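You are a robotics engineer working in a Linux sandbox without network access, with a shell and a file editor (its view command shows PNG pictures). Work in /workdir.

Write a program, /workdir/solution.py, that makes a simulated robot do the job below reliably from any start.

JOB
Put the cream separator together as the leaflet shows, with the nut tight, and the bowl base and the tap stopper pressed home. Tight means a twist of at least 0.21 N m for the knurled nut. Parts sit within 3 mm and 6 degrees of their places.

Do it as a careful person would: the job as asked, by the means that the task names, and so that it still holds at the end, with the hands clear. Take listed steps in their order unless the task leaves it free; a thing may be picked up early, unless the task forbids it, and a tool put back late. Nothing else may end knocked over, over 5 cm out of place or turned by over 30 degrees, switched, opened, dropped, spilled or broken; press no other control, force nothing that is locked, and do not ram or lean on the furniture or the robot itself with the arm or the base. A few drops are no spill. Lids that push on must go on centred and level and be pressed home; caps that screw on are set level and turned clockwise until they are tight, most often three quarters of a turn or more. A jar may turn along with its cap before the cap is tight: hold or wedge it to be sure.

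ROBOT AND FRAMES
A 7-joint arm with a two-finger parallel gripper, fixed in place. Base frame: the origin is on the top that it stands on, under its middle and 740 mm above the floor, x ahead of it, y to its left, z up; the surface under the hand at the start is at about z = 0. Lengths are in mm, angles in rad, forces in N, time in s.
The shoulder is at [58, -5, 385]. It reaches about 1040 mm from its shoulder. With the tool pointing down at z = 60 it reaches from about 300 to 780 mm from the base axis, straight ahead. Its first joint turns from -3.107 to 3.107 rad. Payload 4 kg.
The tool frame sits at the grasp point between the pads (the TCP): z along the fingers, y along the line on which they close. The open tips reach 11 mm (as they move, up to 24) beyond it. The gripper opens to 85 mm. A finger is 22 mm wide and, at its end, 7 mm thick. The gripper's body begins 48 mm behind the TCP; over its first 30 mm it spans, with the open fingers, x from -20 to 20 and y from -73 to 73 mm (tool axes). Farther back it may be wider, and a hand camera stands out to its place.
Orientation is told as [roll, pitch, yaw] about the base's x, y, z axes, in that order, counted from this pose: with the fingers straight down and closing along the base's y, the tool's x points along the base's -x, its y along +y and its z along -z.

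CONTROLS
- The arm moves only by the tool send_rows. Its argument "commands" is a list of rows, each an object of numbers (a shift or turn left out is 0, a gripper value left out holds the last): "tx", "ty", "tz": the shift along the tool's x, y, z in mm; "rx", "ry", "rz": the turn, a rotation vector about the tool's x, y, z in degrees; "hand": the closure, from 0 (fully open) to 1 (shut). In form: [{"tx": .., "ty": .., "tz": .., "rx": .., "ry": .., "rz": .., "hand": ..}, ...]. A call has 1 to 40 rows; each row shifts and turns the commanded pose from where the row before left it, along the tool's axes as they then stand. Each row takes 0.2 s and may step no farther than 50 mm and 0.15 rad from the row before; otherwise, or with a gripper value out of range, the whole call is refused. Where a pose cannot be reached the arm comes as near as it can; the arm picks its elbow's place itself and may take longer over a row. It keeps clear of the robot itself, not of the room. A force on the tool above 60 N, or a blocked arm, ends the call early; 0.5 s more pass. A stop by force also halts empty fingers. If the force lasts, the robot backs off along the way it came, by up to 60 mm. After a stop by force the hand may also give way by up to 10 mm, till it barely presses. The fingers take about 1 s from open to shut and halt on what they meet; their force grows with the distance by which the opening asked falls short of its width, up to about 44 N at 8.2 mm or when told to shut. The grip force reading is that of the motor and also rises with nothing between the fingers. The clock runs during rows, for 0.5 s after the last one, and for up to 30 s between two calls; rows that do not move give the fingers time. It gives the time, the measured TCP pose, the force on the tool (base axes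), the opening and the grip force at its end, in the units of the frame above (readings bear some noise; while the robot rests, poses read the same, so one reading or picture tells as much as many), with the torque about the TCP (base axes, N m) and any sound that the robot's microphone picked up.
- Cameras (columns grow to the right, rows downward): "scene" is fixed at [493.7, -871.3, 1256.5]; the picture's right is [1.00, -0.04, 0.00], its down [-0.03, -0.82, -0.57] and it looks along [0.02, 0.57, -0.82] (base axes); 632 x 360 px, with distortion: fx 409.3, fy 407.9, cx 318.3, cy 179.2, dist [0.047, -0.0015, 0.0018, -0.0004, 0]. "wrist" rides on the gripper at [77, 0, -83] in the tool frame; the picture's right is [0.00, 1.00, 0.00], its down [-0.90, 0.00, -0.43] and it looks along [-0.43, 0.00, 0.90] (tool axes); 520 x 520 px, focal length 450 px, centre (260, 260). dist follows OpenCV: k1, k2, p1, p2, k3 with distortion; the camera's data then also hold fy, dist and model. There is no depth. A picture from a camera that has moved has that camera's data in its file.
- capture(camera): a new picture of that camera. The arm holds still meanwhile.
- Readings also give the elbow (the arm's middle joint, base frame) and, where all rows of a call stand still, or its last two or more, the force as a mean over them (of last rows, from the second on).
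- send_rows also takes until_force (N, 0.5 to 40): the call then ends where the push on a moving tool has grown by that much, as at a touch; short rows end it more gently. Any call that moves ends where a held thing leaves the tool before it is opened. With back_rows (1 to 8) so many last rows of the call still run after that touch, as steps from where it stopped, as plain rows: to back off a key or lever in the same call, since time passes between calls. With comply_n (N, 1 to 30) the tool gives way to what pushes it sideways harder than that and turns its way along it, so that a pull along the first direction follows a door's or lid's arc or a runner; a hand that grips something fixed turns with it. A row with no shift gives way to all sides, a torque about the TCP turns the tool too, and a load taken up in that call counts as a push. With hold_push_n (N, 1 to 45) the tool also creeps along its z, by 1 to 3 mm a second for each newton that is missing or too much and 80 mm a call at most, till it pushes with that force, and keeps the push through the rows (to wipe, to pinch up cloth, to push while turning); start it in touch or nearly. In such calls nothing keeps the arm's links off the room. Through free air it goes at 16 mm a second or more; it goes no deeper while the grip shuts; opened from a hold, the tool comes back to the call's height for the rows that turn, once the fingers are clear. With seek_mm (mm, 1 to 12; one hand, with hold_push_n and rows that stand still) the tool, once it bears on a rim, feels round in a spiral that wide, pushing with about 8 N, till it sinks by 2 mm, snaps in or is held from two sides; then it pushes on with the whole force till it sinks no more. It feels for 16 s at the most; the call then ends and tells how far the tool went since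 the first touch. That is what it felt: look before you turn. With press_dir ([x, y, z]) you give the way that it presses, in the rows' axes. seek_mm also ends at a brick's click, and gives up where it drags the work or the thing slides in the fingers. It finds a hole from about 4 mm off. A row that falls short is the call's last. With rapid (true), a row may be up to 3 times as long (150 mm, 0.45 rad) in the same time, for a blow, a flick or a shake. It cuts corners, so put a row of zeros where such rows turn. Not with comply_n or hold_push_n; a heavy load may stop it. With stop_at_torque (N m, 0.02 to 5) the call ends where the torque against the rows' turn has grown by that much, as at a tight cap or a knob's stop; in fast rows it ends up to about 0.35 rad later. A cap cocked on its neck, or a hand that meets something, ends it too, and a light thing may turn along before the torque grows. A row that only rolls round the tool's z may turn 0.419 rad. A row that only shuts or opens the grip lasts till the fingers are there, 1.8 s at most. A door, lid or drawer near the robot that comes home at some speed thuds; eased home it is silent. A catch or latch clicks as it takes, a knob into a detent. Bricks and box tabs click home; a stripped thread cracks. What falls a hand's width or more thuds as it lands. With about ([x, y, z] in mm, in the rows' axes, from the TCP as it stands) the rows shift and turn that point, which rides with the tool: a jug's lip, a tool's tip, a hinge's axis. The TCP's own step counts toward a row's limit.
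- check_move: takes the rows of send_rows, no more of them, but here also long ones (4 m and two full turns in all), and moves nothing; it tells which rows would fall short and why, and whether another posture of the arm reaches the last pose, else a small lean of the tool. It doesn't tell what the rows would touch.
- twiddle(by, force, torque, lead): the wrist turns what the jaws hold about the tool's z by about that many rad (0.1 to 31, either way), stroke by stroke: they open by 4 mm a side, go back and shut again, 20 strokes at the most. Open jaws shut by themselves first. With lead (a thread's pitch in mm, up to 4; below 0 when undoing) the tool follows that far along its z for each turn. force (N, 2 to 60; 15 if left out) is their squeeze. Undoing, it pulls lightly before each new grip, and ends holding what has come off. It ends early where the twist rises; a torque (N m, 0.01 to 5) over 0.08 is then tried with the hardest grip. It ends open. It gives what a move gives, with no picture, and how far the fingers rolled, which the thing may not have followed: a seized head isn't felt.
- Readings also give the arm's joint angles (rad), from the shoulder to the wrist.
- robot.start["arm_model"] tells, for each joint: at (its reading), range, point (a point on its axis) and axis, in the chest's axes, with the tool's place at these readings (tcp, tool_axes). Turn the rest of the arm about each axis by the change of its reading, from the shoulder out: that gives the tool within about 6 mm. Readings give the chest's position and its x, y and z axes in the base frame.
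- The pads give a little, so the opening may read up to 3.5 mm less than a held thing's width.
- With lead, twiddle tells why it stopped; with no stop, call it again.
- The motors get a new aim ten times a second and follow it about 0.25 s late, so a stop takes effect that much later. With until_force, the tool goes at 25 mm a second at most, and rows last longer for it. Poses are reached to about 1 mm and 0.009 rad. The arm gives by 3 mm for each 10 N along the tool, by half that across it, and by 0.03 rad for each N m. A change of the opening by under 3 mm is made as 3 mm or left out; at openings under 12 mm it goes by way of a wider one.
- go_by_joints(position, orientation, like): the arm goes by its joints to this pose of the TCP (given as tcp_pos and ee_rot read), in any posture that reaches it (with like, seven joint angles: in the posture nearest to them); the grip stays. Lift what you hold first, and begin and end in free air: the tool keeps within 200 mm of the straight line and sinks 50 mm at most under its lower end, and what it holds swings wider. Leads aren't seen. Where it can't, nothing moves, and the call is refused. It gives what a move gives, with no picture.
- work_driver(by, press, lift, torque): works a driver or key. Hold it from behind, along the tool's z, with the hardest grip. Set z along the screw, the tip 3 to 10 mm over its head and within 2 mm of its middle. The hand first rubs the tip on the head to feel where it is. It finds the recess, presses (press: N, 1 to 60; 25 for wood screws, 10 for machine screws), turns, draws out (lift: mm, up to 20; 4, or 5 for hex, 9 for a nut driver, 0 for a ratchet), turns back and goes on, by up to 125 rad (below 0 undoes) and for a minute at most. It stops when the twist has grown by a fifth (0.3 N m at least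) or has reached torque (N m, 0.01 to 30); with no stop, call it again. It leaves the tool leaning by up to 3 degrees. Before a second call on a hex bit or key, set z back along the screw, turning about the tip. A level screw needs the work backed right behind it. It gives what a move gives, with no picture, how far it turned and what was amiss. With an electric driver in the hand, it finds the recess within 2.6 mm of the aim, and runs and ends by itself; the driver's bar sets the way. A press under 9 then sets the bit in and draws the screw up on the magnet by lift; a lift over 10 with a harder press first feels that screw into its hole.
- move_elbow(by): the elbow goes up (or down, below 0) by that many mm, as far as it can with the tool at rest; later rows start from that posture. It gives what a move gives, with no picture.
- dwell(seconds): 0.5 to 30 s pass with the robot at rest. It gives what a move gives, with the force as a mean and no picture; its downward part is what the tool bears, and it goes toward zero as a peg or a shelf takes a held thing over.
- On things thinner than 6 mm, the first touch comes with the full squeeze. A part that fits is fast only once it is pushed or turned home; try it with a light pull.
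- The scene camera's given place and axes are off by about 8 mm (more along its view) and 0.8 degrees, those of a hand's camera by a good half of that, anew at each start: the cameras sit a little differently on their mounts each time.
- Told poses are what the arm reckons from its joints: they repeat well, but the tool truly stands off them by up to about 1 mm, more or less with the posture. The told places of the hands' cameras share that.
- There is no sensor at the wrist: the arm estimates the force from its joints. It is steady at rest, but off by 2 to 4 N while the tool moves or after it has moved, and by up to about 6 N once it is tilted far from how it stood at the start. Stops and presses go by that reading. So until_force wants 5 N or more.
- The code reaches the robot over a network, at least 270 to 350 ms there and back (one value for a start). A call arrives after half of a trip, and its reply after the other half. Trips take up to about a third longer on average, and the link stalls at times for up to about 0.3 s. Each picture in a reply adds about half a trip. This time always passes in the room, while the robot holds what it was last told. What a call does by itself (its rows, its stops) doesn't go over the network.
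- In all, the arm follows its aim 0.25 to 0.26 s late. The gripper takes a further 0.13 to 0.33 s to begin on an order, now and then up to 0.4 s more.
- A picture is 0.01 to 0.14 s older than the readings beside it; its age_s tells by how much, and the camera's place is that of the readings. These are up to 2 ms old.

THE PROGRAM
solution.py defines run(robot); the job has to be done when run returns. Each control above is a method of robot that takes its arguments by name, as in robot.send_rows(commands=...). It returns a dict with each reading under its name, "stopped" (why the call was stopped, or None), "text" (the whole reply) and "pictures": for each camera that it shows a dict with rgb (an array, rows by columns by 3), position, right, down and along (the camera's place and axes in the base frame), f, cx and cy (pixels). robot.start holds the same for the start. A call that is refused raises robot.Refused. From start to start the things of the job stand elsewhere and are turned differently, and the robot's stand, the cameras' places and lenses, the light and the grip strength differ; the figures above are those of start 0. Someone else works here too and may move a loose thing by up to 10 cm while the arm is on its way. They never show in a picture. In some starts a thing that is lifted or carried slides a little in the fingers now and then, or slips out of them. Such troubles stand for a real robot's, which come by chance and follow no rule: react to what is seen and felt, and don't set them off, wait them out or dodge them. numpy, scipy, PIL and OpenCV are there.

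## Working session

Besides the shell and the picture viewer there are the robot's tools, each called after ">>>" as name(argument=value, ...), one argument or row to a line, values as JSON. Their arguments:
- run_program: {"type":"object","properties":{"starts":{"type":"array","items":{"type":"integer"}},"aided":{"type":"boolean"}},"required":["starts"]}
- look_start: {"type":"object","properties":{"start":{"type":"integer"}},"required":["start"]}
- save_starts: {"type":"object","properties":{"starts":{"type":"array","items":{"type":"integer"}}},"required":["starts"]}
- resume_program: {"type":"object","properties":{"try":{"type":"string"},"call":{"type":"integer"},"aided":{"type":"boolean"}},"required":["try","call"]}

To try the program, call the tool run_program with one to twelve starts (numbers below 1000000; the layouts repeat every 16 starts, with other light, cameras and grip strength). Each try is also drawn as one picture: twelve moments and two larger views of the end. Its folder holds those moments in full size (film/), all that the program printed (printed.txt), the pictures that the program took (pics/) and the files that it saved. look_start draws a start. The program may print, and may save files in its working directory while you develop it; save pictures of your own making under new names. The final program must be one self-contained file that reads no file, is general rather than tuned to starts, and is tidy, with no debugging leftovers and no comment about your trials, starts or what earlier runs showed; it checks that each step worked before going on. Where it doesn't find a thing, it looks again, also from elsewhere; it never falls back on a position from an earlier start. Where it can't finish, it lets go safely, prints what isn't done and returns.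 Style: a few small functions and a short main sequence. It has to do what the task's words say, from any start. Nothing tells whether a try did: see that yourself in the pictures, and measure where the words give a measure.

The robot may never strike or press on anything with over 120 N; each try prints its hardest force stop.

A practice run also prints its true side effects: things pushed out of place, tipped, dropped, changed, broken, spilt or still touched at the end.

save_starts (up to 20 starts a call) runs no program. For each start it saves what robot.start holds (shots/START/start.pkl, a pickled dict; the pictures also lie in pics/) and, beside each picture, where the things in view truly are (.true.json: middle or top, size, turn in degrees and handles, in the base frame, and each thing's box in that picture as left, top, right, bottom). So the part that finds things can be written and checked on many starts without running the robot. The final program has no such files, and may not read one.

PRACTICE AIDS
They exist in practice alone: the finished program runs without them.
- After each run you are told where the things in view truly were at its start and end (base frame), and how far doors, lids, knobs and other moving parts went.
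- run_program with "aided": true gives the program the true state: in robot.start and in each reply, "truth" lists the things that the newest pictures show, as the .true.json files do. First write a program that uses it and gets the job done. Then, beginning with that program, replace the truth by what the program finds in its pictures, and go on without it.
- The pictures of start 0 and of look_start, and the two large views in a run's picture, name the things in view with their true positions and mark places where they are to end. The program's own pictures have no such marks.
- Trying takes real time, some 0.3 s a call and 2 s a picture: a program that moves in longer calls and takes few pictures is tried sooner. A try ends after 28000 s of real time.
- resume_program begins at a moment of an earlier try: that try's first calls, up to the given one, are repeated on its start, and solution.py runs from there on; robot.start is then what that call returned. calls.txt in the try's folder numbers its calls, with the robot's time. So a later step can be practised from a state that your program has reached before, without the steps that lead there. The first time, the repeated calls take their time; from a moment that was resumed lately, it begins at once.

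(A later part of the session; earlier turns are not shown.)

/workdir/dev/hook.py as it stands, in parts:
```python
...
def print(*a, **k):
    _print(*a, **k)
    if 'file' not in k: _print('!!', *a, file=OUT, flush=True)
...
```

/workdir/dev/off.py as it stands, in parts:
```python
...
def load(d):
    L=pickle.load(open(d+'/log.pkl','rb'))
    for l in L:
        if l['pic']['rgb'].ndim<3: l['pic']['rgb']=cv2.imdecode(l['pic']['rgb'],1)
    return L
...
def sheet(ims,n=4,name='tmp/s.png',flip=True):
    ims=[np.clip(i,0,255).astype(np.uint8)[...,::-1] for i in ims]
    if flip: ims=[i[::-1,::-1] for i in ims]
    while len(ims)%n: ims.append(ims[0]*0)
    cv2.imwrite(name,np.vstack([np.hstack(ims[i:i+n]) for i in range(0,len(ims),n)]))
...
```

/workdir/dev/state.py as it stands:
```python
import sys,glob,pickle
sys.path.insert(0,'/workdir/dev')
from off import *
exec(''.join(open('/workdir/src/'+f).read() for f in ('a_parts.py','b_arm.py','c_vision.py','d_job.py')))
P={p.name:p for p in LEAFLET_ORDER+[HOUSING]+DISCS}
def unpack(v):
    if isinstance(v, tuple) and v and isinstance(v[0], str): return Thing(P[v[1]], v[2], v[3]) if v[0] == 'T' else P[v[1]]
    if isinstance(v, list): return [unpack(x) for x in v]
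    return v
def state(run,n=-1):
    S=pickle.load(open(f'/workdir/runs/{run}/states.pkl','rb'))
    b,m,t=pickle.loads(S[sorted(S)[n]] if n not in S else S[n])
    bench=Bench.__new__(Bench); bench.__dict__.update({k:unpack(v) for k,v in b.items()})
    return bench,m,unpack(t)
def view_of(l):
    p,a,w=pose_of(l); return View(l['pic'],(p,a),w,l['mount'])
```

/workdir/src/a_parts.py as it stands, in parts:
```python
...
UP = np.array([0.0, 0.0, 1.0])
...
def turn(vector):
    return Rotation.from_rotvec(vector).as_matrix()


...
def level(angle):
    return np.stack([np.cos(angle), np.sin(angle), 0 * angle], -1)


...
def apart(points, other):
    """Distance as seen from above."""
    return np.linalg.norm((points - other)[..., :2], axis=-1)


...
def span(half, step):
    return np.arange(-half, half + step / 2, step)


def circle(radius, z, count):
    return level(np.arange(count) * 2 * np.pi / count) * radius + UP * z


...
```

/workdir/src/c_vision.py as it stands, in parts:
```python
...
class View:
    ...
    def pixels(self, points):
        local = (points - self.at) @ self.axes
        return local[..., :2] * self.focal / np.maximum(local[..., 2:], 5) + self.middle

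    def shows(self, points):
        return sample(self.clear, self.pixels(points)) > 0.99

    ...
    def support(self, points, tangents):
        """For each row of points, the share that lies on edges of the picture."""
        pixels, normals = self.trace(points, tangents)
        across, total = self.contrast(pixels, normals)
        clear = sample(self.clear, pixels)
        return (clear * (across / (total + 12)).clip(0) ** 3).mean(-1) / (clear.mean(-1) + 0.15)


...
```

```bash
cd /workdir; cat > tmp/finder.py <<'P'
def circles_in(view, radius):
    """Centres and normals of circles of that radius that would show as the picture's curved edges do."""
    for chain in view.chains:
        rays = np.column_stack([(chain[:, 0] - view.middle) / view.focal, np.ones(len(chain))]) @ view.axes.T
        for length in (int(2.5 * radius), int(4 * radius)):
            for start in range(0, len(rays) - length, length // 5):
                arc = rays[start:start + length]
                frame = Rotation.align_vectors(arc.mean(0), UP)[0].as_matrix()
                flat = (arc @ frame)[:, :2] / (arc @ frame)[:, 2:] * 1000
                (x, y), (short, long), angle = cv2.fitEllipse(flat.astype(np.float32))
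                if 250 < 2000 * radius / (long + 1e-6) < 650 and short > 0.15 * long:
                    for slant in np.arccos(short / long) * np.array([1, -1]):
                        normal = level(np.radians(angle)) * np.sin(slant) + UP * np.cos(slant)
                        yield view.at + frame @ [x, y, 1000] * 2 * radius / long, frame @ normal


def find_askew(forms, views):
    """Fits of these forms to the best circles that have the size of their rims, at any tilt."""
    radius = forms[0].radius
    rim = circle(radius, 0, 36)
    tangents = np.cross(UP, rim) / radius
    best = []
    for view in views:
        circles = [(centre, Rotation.align_vectors(normal, UP)[0].as_matrix()) for centre, normal in circles_in(view, radius) if -40 < centre[2] < 160]
        if not circles: continue
        scores = view.support(np.array([c + rim @ a.T for c, a in circles]), np.array([tangents @ a.T for c, a in circles]))
        for i in np.argsort(-scores)[:N1]:
            centre, axes = circles[i]
            centres = centre + np.outer(span(0.08, 0.004), centre - view.at)
            centres = centres[centres[:, 2] > 0]
            if len(centres):
                score = sum(other.support(centres[:, None] + rim @ axes.T, tangents @ axes.T) for other in views)
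                best.append((score.max(), centres[score.argmax()], axes))
    return sorted(best, key=lambda o: -o[0])
P
cat > tmp/a.py <<'P'
exec(open('/workdir/dev/state.py').read()); exec(open('tmp/finder.py').read())
N1=60
for d,i,x in pickle.load(open('tmp/cases.pkl','rb')):
    if x['centre'][2]<0: continue
    L=pickle.load(open(d+'/log.pkl','rb')); V=[]
    for l in L[i:i+8]:
        l['pic']['rgb']=cv2.imdecode(l['pic']['rgb'],1); v=view_of(l); V.append(v)
        rgb = cv2.GaussianBlur(l['pic']['rgb'], (0, 0), 0.8)
        v.chains=cv2.findContours(cv2.Canny(rgb,20,50,L2gradient=True)*v.clear.astype(np.uint8),cv2.RETR_LIST,cv2.CHAIN_APPROX_NONE)[0]
    t0=time.time(); B=find_askew([P[x['name']]],V); t0=time.time()-t0
    keep=[]
    for s,c,a in B:
        if all(np.linalg.norm(c-k[1])>12 for k in keep): keep.append((s,c,a))
    hit=[(j,round(s,2),(c-x['centre']).round(),round(np.degrees(np.arccos(abs(a[2,2]))))) for j,(s,c,a) in enumerate(keep) if np.linalg.norm(c-x['centre'])<30]
    print(d[5:],i,x['name'],x['tilt'],f"{t0:.1f}s",len(keep),hit[:3], np.round([k[0] for k in keep[:14]],1))
P
python3 tmp/a.py | sed 's/np.float64//g; s/array//g'
```

```text
036_start24 115 bowl disc 180 2.1s 89 [(3, (1.93), ([-0., -0.,  8.]), 9)] [2.8 2.2 2.  1.9 1.8 1.7 1.7 1.7 1.6 1.4 1.3 1.3 1.2 1.2]
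036_start24 136 bowl disc 180 2.0s 87 [(1, (3.1), ([ 0., -0.,  7.]), 1), (3, (1.85), ([ 4., -1., -6.]), 36), (8, (1.47), ([-9.,  0., 25.]), 42)] [3.1 3.1 2.7 1.9 1.8 1.8 1.7 1.6 1.5 1.5 1.5 1.4 1.3 1.3]
040_start32 29 sealing ring 33 1.7s 72 [(0, (2.52), ([ 1., -1., -2.]), 31), (11, (1.15), ([ -0.,  -2., -15.]), 48)] [2.5 1.6 1.5 1.4 1.4 1.4 1.4 1.4 1.3 1.2 1.1 1.1 1.1 1.1]
040_start32 41 sealing ring 33 1.6s 110 [(0, (2.84), ([ 2., -0.,  1.]), 31), (3, (1.62), ([  3.,  -3., -12.]), 19), (49, (0.84), ([ -3.,   4., -21.]), 66)] [2.8 2.  1.9 1.6 1.4 1.3 1.3 1.3 1.2 1.2 1.2 1.1 1.1 1.1]
040_start35 62 bowl disc 55 2.0s 96 [] [2.9 1.8 1.7 1.6 1.4 1.4 1.2 1.2 1.1 1.1 1.1 1.1 1.  1. ]
040_start36 84 bowl disc 161 2.1s 92 [(5, (1.42), ([1., 0., 2.]), 22), (16, (1.19), ([  3.,   1., -11.]), 28)] [3.1 2.5 2.1 2.  1.6 1.4 1.4 1.3 1.3 1.3 1.3 1.3 1.3 1.3]
040_start36 97 bowl disc 161 2.0s 73 [(2, (2.5), ([1., 0., 5.]), 21), (8, (1.86), ([-5., -3., -8.]), 40)] [2.8 2.7 2.5 2.4 2.4 2.2 2.  1.9 1.9 1.8 1.6 1.6 1.5 1.4]
040_start36 107 bowl disc 180 2.1s 57 [(0, (2.91), ([-0., -1.,  5.]), 2), (7, (1.95), ([ 3., -1., 17.]), 30), (10, (1.69), ([ 2., -7., -6.]), 43)] [2.9 2.8 2.7 2.5 2.5 2.3 2.  1.9 1.9 1.9 1.7 1.6 1.5 1.5]
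040_start36 128 bowl disc 180 2.2s 84 [(6, (1.6), ([-1., -1.,  5.]), 7), (11, (1.39), ([-5., -5., -7.]), 38)] [3.  3.  2.1 2.  1.8 1.7 1.6 1.5 1.5 1.4 1.4 1.4 1.4 1.4]
040_start38 41 bowl disc 30 2.1s 76 [] [2.9 2.9 2.1 1.7 1.7 1.6 1.6 1.5 1.5 1.5 1.4 1.4 1.3 1.3]
040_start38 62 bowl disc 30 2.0s 89 [(10, (1.24), ([ 0.,  3., -4.]), 30), (49, (0.71), ([-5., -2., 10.]), 32)] [2.9 2.9 2.  1.5 1.5 1.5 1.5 1.4 1.4 1.3 1.2 1.2 1.2 1.2]
040_start41 33 milk distributor 112 2.1s 96 [] [2.9 2.1 2.  2.  1.6 1.5 1.5 1.4 1.3 1.3 1.3 1.3 1.3 1.3]
040_start41 45 milk distributor 112 2.1s 74 [] [2.7 2.5 2.3 2.1 2.1 1.9 1.8 1.7 1.6 1.6 1.5 1.5 1.5 1.4]
040_start44 100 bowl disc 180 2.1s 96 [(4, (1.54), ([ 1., -1.,  6.]), 4), (13, (1.13), ([-1., -2., -6.]), 34), (22, (1.02), ([  7.,   6., -13.]), 50)] [2.8 2.  1.8 1.6 1.5 1.5 1.4 1.3 1.3 1.3 1.3 1.2 1.2 1.1]
040_start45 88 bowl disc 134 1.9s 103 [(6, (1.38), ([ 2., -1.,  4.]), 43), (24, (0.91), ([  2.,   4., -16.]), 36), (37, (0.77), ([-3., -3., 16.]), 77)] [2.9 2.9 1.8 1.7 1.5 1.4 1.4 1.4 1.2 1.2 1.2 1.2 1.2 1.1]
040_start45 108 bowl disc 134 1.8s 103 [(3, (1.97), ([ 3., -2.,  1.]), 43), (30, (0.9), ([  1.,   5., -13.]), 27)] [3.1 2.2 2.  2.  1.6 1.6 1.5 1.3 1.3 1.3 1.2 1.2 1.2 1.2]
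```

```bash
cd /workdir; cat > tmp/b.py <<'P'
exec(open('/workdir/dev/state.py').read())
ims=[]
for d,i,x in pickle.load(open('tmp/cases.pkl','rb')):
    if (d[-2:],i) not in (('35',62),('38',41),('41',33),('45',88)): continue
    L=pickle.load(open(d+'/log.pkl','rb')); row=[];ed=[]
    for l in L[i:i+8]:
        l['pic']['rgb']=cv2.imdecode(l['pic']['rgb'],1); v=view_of(l); c=np.array(x['centre'])
        if v.shows(c[None])[0]:
            e=cv2.Canny(cv2.GaussianBlur(l['pic']['rgb'], (0, 0), 0.8),20,50,L2gradient=True)
            u,w=v.pixels(c).astype(int)
            row.append(cv2.resize(np.pad(l['pic']['rgb'],((50,50),(50,50),(0,0)))[w:w+100,u:u+100],None,fx=2,fy=2))
            row.append(cv2.resize(np.pad(np.dstack([e]*3),((50,50),(50,50),(0,0)))[w:w+100,u:u+100],None,fx=2,fy=2))
    ims+=(row+[row[0]*0]*8)[:8]
sheet(ims,8,flip=False)
P
python3 tmp/b.py
```

```text
(no output)
```

View /workdir/tmp/s.png

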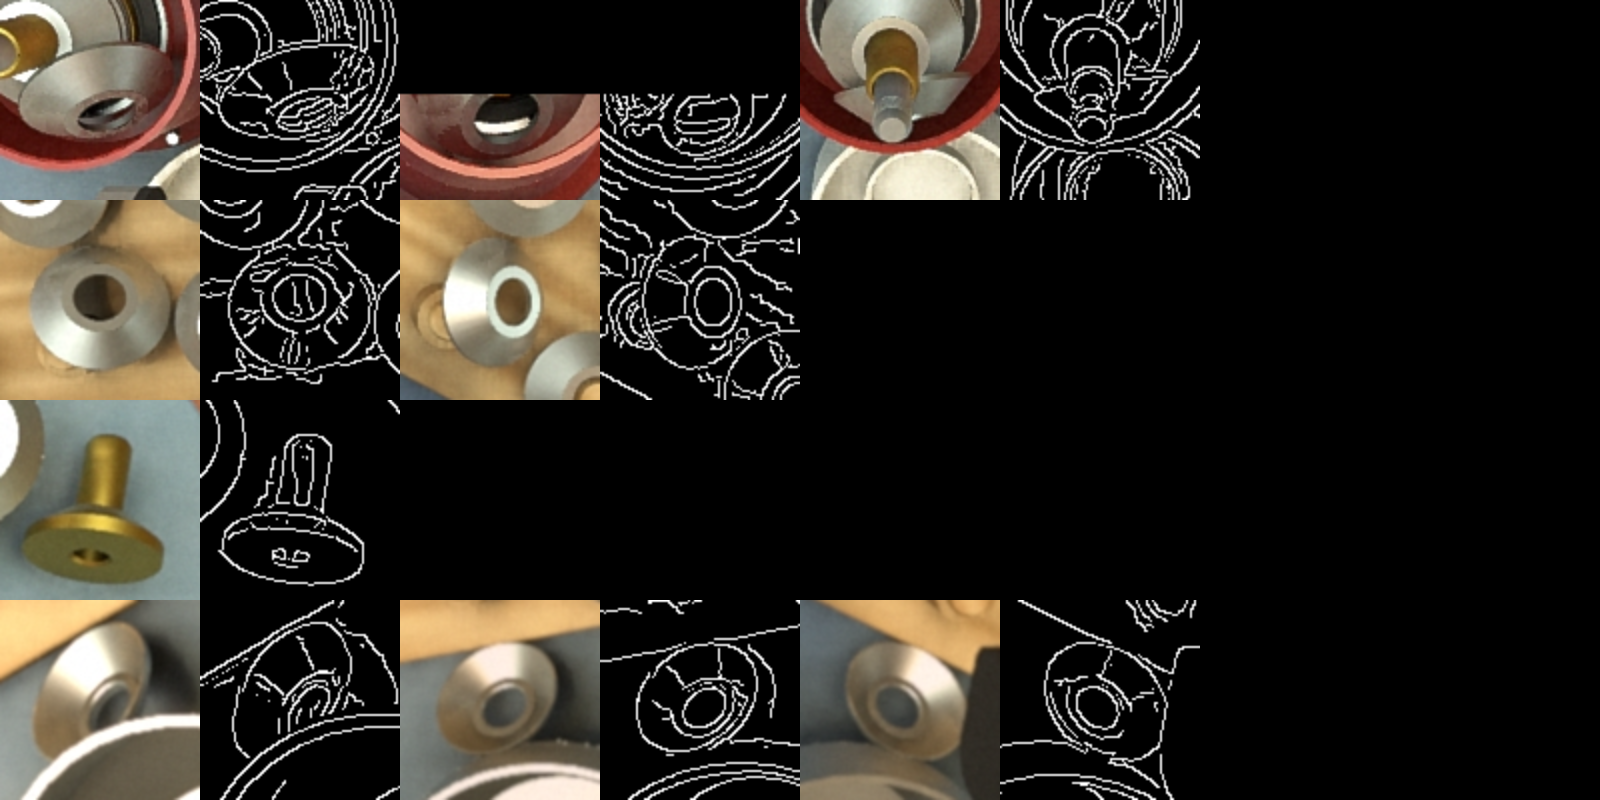

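```bash
cd /workdir; cat > tmp/finder.py <<'P'
def edge_rays(view):
    """For each edge pixel: the camera's place, its ray, and the normal of the plane that holds ray and edge."""
    rows, columns = np.nonzero(view.edges)
    a, b, total = view.slopes[rows, columns].T
    rays = np.column_stack([(np.c_[columns, rows] - view.middle) / view.focal, np.ones(len(rows))])
    planes = np.cross(rays, level(np.arctan2(b, a) / 2 + np.pi / 2))
    keep = np.hypot(a, b) > COH * total
    return np.stack([0 * rays + view.at, rays @ view.axes.T, planes @ view.axes.T])[:, keep]


def vote(views, radius):
    at, rays, planes = np.concatenate([edge_rays(view) for view in views], 1).astype(np.float32)
    rays = rays / rays[:, 2:]
    peaks = []
    for tilt in np.arange(0, 1.6, STEP):
        for heading in np.arange(0, 2 * np.pi, STEP / max(np.sin(tilt), 0.01)):
            axes = turn(level(heading) * tilt); n = axes[:, 2].astype(np.float32)
            out = planes - np.outer(planes @ n, n)
            out *= radius / np.linalg.norm(out, axis=1, keepdims=True)
            origins = np.concatenate([at + out, at - out]); both = np.concatenate([rays, rays])
            for z in range(5, 110, ZS):
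                cells = (((origins[:, :2] + both[:, :2] * (z - origins[:, 2:])) + 1200) / CELL).astype(np.int32).clip(0, int(2400 / CELL) - 1)
                size = int(2400 / CELL)
                votes = np.bincount(cells[:, 0] * size + cells[:, 1], minlength=size * size).reshape(size, size).astype(np.float32)
                votes = cv2.blur(votes, (2, 2)) - cv2.blur(votes, (6, 6))
                for x, y in zip(*np.nonzero(votes > THR)):
                    peaks.append((votes[x, y], np.array([x * CELL - 1200, y * CELL - 1200, z]), axes))
    return sorted(peaks, key=lambda p: -p[0])
P
cat > tmp/a.py <<'P'
exec(open('/workdir/dev/state.py').read()); exec(open('tmp/finder.py').read())
COH=0.0; STEP=0.22; ZS=12; CELL=3; THR=10
for d,i,x in pickle.load(open('tmp/cases.pkl','rb'))[int(sys.argv[1])::2]:
    if x['centre'][2]<0: continue
    L=pickle.load(open(d+'/log.pkl','rb')); V=[]
    for l in L[i:i+8]:
        l['pic']['rgb']=cv2.imdecode(l['pic']['rgb'],1); v=view_of(l); V.append(v)
        rgb = cv2.GaussianBlur(l['pic']['rgb'], (0, 0), 0.8)
        v.edges=cv2.Canny(rgb,25,60,L2gradient=True)*v.clear.astype(np.uint8)
    t0=time.time(); B=vote(V,P[x['name']].radius); t0=time.time()-t0
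    keep=[]
    for s,c,a in B:
        if all(apart(c,k[1])>15 for k in keep): keep.append((s,c,a))
        if len(keep)>60: break
    hit=[(j,round(s),(c-x['centre']).round(),round(np.degrees(np.arccos(abs(a[2,2]))))) for j,(s,c,a) in enumerate(keep) if apart(c,np.array(x['centre']))<25]
    print(d[5:],i,x['name'],x['tilt'],f"{t0:.1f}s",sum((v.edges>0).sum() for v in V),len(B),hit[:2], np.round([k[0] for k in keep[:20]]).astype(int))
P
export OMP_NUM_THREADS=1 OPENBLAS_NUM_THREADS=1; (python3 tmp/a.py 0 > tmp/o0 & python3 tmp/a.py 1 > tmp/o1; wait); cat tmp/o0 tmp/o1 | sed 's/np.float64//g; s/array//g'
```

```text
036_start24 115 bowl disc 180 9.7s 106767 132925 [(1, 99, ([ 1.,  1., 10.]), 0), (21, 38, ([ -8., -14.,  34.]), 38)] [115  99  94  62  62  61  57  52  51  47  46  45  43  43  42  41  41  41  40  40]
040_start32 29 sealing ring 33 9.2s 93382 140304 [(6, 48, ([ 0., -2., -5.]), 38)] [68 56 53 51 50 49 48 46 46 45 44 43 42 42 41 41 40 40 40 39]
040_start35 62 bowl disc 55 9.6s 95893 99045 [(16, 38, ([  2., -11.,  23.]), 50), (28, 33, ([ 20.,  -8., -49.]), 38)] [111  62  56  55  54  53  52  49  49  47  46  42  40  39  39  39  38  37  37  37]
040_start36 97 bowl disc 161 8.8s 86300 134623 [(0, 122, ([1., 1., 5.]), 25), (30, 36, ([ -5., -23.,  89.]), 25)] [122 106 104  80  76  71  70  60  60  58  54  51  50  49  48  43  43  42  41  41]
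040_start36 128 bowl disc 180 9.1s 88689 140321 [(1, 115, ([ 0.,  0., 10.]), 0), (23, 39, ([ -9., -15.,  46.]), 38)] [117 115  88  81  75  70  60  54  54  53  51  47  47  44  43  43  43  41  41  40]
040_start38 62 bowl disc 30 8.8s 81995 108758 [(14, 40, ([  0.,   4., -11.]), 25)] [96 79 58 55 53 52 49 48 47 47 47 46 43 42 40 40 40 39 39 38]
040_start41 45 milk distributor 112 9.4s 86333 126678 [(49, 30, ([-19.,   1.,  -2.]), 63)] [120 103  79  78  77  64  64  61  60  58  56  48  47  45  44  44  42  42  40  39]
040_start45 108 bowl disc 134 8.1s 73680 92041 [(3, 60, ([ 2., -1., -1.]), 38), (40, 29, ([20.,  5., 35.]), 13)] [93 82 81 60 57 56 51 44 44 41 40 40 39 39 38 37 37 37 37 37]
036_start24 136 bowl disc 180 9.0s 97930 112955 [(0, 163, ([ 1.,  1., 10.]), 0), (9, 48, ([ 4., 16., 34.]), 63)] [163  89  88  85  55  54  52  52  51  48  47  46  46  45  45  45  44  44  41  39]
040_start32 41 sealing ring 33 8.7s 86999 128240 [(2, 59, ([0., 1., 7.]), 38)] [70 68 59 58 50 48 44 44 44 43 42 41 41 40 39 38 38 37 37 37]
040_start36 84 bowl disc 161 8.9s 91279 139288 [(1, 82, ([1., 1., 5.]), 25), (35, 34, ([-17.,  -5.,  89.]), 38)] [107  82  81  67  62  56  55  52  52  52  50  50  49  49  49  48  46  45  44  44]
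040_start36 107 bowl disc 180 9.0s 87631 140375 [(0, 160, ([ 1.,  0., 10.]), 0), (14, 46, ([-11.,  15.,  46.]), 13)] [160 109  99  85  82  68  68  64  61  60  55  53  53  47  46  45  45  45  44  42]
040_start38 41 bowl disc 30 8.5s 83366 121120 [(21, 38, ([0., 1., 1.]), 13)] [106  80  77  61  61  58  57  56  52  51  50  47  46  44  43  43  43  40  40  39]
040_start41 33 milk distributor 112 9.0s 90882 135966 [(53, 31, ([-22.,   4.,  10.]), 63)] [118 112  71  70  58  55  55  54  53  51  49  49  48  48  48  46  46  43  43  42]
040_start44 100 bowl disc 180 9.3s 94176 126112 [(2, 87, ([0., 0., 2.]), 0), (33, 32, ([-15., -12.,  38.]), 38)] [105  95  87  67  57  55  53  53  52  50  48  48  47  45  43  41  41  40  39  38]
040_start45 88 bowl disc 134 9.0s 78388 101426 [(6, 47, ([ 2., -1., -1.]), 38)] [114  78  59  55  50  48  47  47  45  45  44  43  42  41  40  39  37  37  36  36]
```

```bash
cd /workdir; cat > tmp/finder.py <<'P'
TILTS = [turn(level(heading) * tilt) for tilt in np.arange(0, 1.6, 0.17)
         for heading in np.arange(0, 2 * np.pi, 0.17 / max(np.sin(tilt), 0.01))]


def circles_in(view, radius, count):
    """Centres and axes of the circles of that radius that edge points from all round vote for."""
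    rows, columns = np.nonzero(view.edges)
    facing = np.arctan2(*view.slopes[rows, columns, 1::-1].T) / 2
    rays = np.column_stack([(np.c_[columns, rows] - view.middle) / view.focal, np.ones(len(rows))])
    rays, planes = (np.r_[v, -v] @ view.axes.T for v in (rays, np.cross(rays, level(facing + np.pi / 2))))
    sectors = (np.r_[facing, facing + np.pi] * 4 / np.pi % 8).astype(int)
    peaks = []
    for axes in TILTS:
        out = planes @ axes[:, :2] @ axes[:, :2].T
        out *= radius / np.linalg.norm(out, axis=1, keepdims=True)
        for z in (20, 70):
            centres = view.at + out + rays * ((z - view.at[2] - out[:, 2]) / rays[:, 2])[:, None]
            cells = np.ravel_multi_index((view.pixels(centres) / 2).astype(int).T, (260, 260), mode="clip")
            votes = np.bincount(cells * 8 + sectors, minlength=260 * 260 * 8).astype(np.float32)
            votes = np.sqrt(cv2.blur(votes.reshape(260, 260, 8), (3, 3))).sum(2)
            votes = np.pad(votes[2:-2, 2:-2], 2).ravel()[cells]
            peaks += [(votes[i], centres[i], axes) for i in np.argsort(-votes)[:300:15]]
    best = []
    for s, centre, axes in sorted(peaks, key=lambda peak: -peak[0]):
        if len(best) < count and all(np.linalg.norm(view.pixels(centre) - view.pixels(other)) > 10 for _, other, _ in best):
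            best.append((s, centre, axes))
    return best
P
cat > tmp/a.py <<'P'
exec(open('/workdir/dev/state.py').read()); exec(open('tmp/finder.py').read())
for d,i,x in pickle.load(open('tmp/cases.pkl','rb'))[int(sys.argv[1])::2]:
    if x['centre'][2]<0 or x['tilt']==180: continue
    L=pickle.load(open(d+'/log.pkl','rb')); V=[]; c0=np.array(x['centre'])
    print(d[5:],i,x['name'],x['tilt'])
    for l in L[i:i+8]:
        l['pic']['rgb']=cv2.imdecode(l['pic']['rgb'],1); v=view_of(l); V.append(v)
        if not v.shows(c0[None])[0]: continue
        rgb = cv2.GaussianBlur(l['pic']['rgb'], (0, 0), 0.8)
        v.edges=cv2.Canny(rgb,25,60,L2gradient=True)*v.clear.astype(np.uint8)
        t0=time.time(); keep=circles_in(v,P[x['name']].radius,25); t0=time.time()-t0
        hit=[(j,round(s,1),(v.pixels(c)-v.pixels(c0)).round(),round(np.degrees(np.arccos(abs(a[2,2]))))) for j,(s,c,a) in enumerate(keep) if np.linalg.norm(v.pixels(c)-v.pixels(c0))<25]
        print('   ',f"{t0:.1f}s",hit[:2], np.round([k[0] for k in keep[:12]],1))
P
export OMP_NUM_THREADS=1 OPENBLAS_NUM_THREADS=1; (python3 tmp/a.py 0 > tmp/o0 & python3 tmp/a.py 1 > tmp/o1; wait); cat tmp/o0 tmp/o1 | sed 's/np.float[0-9]*//g; s/array//g'
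```

```text
040_start32 29 sealing ring 33
    3.1s [(0, (10.9), ([ 1., -4.]), 58), (1, (9.1), ([  5., -16.]), 58)] [10.9  9.1  8.3  8.1  8.1  7.9  7.7  7.5  7.5  7.3  7.3  7.1]
    3.1s [(1, (13.0), ([ 0., -4.]), 49), (6, (8.9), ([  8., -12.]), 19)] [14.1 13.  11.4 11.3 10.2  9.3  8.9  8.9  8.8  8.4  8.4  8.4]
040_start35 62 bowl disc 55
    2.7s [(5, (9.5), ([-2., -7.]), 58)] [13.5 13.3 12.7 10.6  9.7  9.5  9.5  9.1  8.3  7.9  7.7  7.6]
    2.5s [] [14.4  7.9  7.9  7.3  7.3  7.3  7.3  7.3  7.2  7.2  7.2  7.1]
    1.8s [(14, (6.8), ([ -8., -10.]), 58)] [10.4  9.1  8.5  8.3  8.2  8.2  8.2  8.1  8.   7.9  7.7  7.5]
040_start36 97 bowl disc 161
    1.9s [(0, (16.3), ([-2., -0.]), 49), (8, (7.4), ([7., 6.]), 49)] [16.3 13.3 12.7 11.9 10.3  9.9  9.5  8.3  7.4  7.1  7.   6.7]
    1.8s [(0, (15.5), ([1., 0.]), 39), (16, (6.9), ([-5., -8.]), 68)] [15.5 12.2 11.3  9.3  8.9  8.3  8.1  7.9  7.8  7.7  7.6  7.5]
040_start38 62 bowl disc 30
    1.9s [(3, (11.3), ([-1.,  2.]), 19), (7, (6.7), ([ 5., 18.]), 58)] [12.2 12.  11.7 11.3  7.4  7.1  6.8  6.7  6.5  6.5  6.4  6.3]
    2.0s [(4, (9.9), ([-5.,  0.]), 29), (20, (6.7), ([-17.,  10.]), 49)] [13.7 12.8 12.2 10.1  9.9  9.1  8.9  8.5  8.3  7.7  7.5  7.4]
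040_start41 45 milk distributor 112
    2.4s [(17, (7.1), ([-8., 23.]), 68)] [15.2 13.8 12.7  9.7  9.   8.8  8.7  8.2  7.9  7.8  7.6  7.5]
    1.8s [] [13.6 12.  10.4  8.7  8.5  8.4  8.1  7.9  7.9  7.8  7.6  7.6]
    1.8s [(24, (5.2), ([ 3., -1.]), 49)] [14.2 11.1  9.   8.7  8.6  7.1  7.   6.7  6.6  6.6  6.4  6.4]
040_start45 108 bowl disc 134
    1.6s [(0, (9.1), ([-3., -3.]), 68), (1, (6.9), ([7., 8.]), 49)] [9.1 6.9 6.4 5.6 5.6 5.6 5.3 5.3 5.3 5.2 5.1 5.1]
    1.8s [(0, (11.2), ([-2., -4.]), 39), (2, (6.6), ([8., 1.]), 39)] [11.2  7.3  6.6  6.4  6.3  6.2  6.1  6.1  6.   5.9  5.9  5.8]
    1.8s [(1, (10.3), ([ 1., -1.]), 29), (17, (5.7), ([ 10., -11.]), 29)] [13.4 10.3  9.5  7.1  6.9  6.8  6.7  6.5  6.3  6.2  6.2  6.1]
    2.8s [] [13.8 13.8  7.5  7.4  7.3  7.3  7.3  7.3  7.2  7.1  7.1  7. ]
040_start32 41 sealing ring 33
    3.3s [(0, (11.9), ([-0., -6.]), 68), (9, (8.2), ([  4., -18.]), 49)] [11.9 10.2  9.9  9.5  9.3  8.7  8.7  8.4  8.2  8.2  8.   8. ]
    3.1s [(0, (13.7), ([-1., -1.]), 29), (3, (9.4), ([  2., -10.]), 49)] [13.7 10.5  9.6  9.4  9.4  9.3  9.2  9.1  9.   8.8  8.6  8.5]
    1.7s [] [15.  11.8 10.2  9.3  8.4  8.2  7.7  7.5  7.2  7.   7.   7. ]
040_start36 84 bowl disc 161
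    2.6s [(0, (16.4), ([-0., -1.]), 29), (10, (8.2), ([6., 8.]), 29)] [16.4 13.5 13.4 12.3 12.   9.9  9.6  8.9  8.6  8.5  8.2  7.9]
040_start38 41 bowl disc 30
    1.9s [(5, (9.6), ([-2.,  1.]), 39), (11, (6.7), ([ 6., 19.]), 58)] [12.8 12.4 12.2 12.  11.5  9.6  7.5  7.4  7.2  7.2  6.8  6.7]
    2.3s [(8, (8.5), ([-3., -1.]), 29), (12, (7.6), ([-16.,   5.]), 39)] [13.7 13.1 13.  12.8 12.2 10.   9.8  9.2  8.5  8.1  8.   7.7]
040_start41 33 milk distributor 112
    1.8s [] [14.7 13.7  9.8  9.7  9.5  8.8  8.1  8.   7.9  7.8  7.7  7.5]
040_start45 88 bowl disc 134
    1.6s [(0, (9.2), ([-4., -3.]), 78), (2, (6.4), ([9., 8.]), 58)] [9.2 7.5 6.4 5.9 5.9 5.8 5.7 5.7 5.6 5.5 5.5 5.4]
    1.7s [(3, (11.3), ([-1., -1.]), 39), (12, (6.4), ([-10., -18.]), 68)] [12.6 12.3 11.8 11.3  7.2  7.1  7.1  7.   6.8  6.8  6.6  6.4]
    2.1s [(4, (8.2), ([ 1., -4.]), 49)] [13.6 12.1 10.3  9.5  8.2  8.   7.8  6.9  6.9  6.9  6.8  6.7]
```

```bash
cd /workdir; cat > solution.py <<'P'
def run(robot):
    for cam in ("scene", "wrist"):
        r = robot.capture(camera=cam)
        print([x for x in r.get("truth") or [] if "nut" in x["name"]])
P
sed -n '515,526p' runs/040_start37/calls.txt | cut -c1-150
```

```text
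515 1004.5 s send_rows
516 1005.7 s send_rows
517 1005.9 s capture
518 1007.5 s send_rows
519 1007.8 s capture
520 1011.2 s send_rows
521 1012.4 s send_rows
522 1012.7 s capture
523 1014.3 s send_rows
524 1014.6 s capture
525 1016.8 s send_rows
526 1019.2 s send_rows
```

>>> resume_program(
  try="040_start37",
  call=519,
  aided=true,
)

```text
start 37: the program ran to its end; ended at 1009 s after 2 calls; force stops 0; side effects: none; picture: runs/042_start37/film.png
truly, at the start (base frame, mm): sealing ring middle [322.0, -406.0, 20.0], turned 45.0 degrees; milk distributor middle [607.0, -45.0, 28.0], turned 57.0 degrees; bowl disc middle [381.0, -355.0, 27.0], turned 45.0 degrees; bowl disc middle [436.0, -300.0, 27.0], turned 45.0 degrees; bowl disc middle [491.0, -244.0, 27.0], turned 45.0 degrees; bowl disc middle [546.0, -189.0, 27.0], turned 45.0 degrees; bowl disc middle [327.0, -301.0, 27.0], turned 45.0 degrees; bowl disc middle [382.0, -246.0, 27.0], turned 45.0 degrees; bowl disc middle [437.0, -191.0, 27.0], turned 45.0 degrees; top disc middle [492.0, -136.0, 31.0], turned 45.0 degrees; bowl hood middle [853.0, 114.0, 34.0], turned 31.0 degrees; milk spout middle [666.0, 166.0, 21.0], turned 51.0 degrees; cream spout middle [769.0, 283.0, 23.0], turned -124.0 degrees; float chamber middle [377.0, -67.0, 19.0], turned -23.0 degrees; float middle [939.0, 184.0, 12.0], turned 120.0 degrees; milk tank middle [229.0, -168.0, 37.0], turned 43.0 degrees
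truly, at the end (base frame, mm): sealing ring middle [513.0, 45.0, 63.0], turned 94.0 degrees; bowl hood middle [513.0, 46.0, 99.0], turned 30.0 degrees; milk spout middle [666.0, 166.0, 21.0], turned 51.0 degrees; cream spout middle [769.0, 283.0, 23.0], turned -124.0 degrees; float chamber middle [377.0, -67.0, 19.0], turned -23.0 degrees; float middle [939.0, 184.0, 12.0], turned 120.0 degrees; milk tank middle [229.0, -168.0, 37.0], turned 43.0 degrees; bowl base middle [513.0, 46.0, 99.0], turned 51.0 degrees; knurled nut middle [513.0, 46.0, 139.0], turned 47.0 degrees; tap stopper middle [529.0, -295.0, 9.0], turned -30.0 degrees; cream separator leaflet middle [396.0, 270.0, 133.0], turned 54.0 degrees; draining board middle [408.0, -273.0, 18.0], turned 45.0 degrees
[{'name': 'knurled nut', 'centre': [513.0, 46.0, 139.0], 'size': [30.0, 29.0, 12.0], 'yaw': 47.0, 'tilt': 180, 'foot_top_z': [133.0, 145.0]}]
[{'name': 'knurled nut', 'centre': [513.0, 46.0, 139.0], 'size': [30.0, 29.0, 12.0], 'yaw': 47.0, 'tilt': 180, 'foot_top_z': [133.0, 145.0]}]
```

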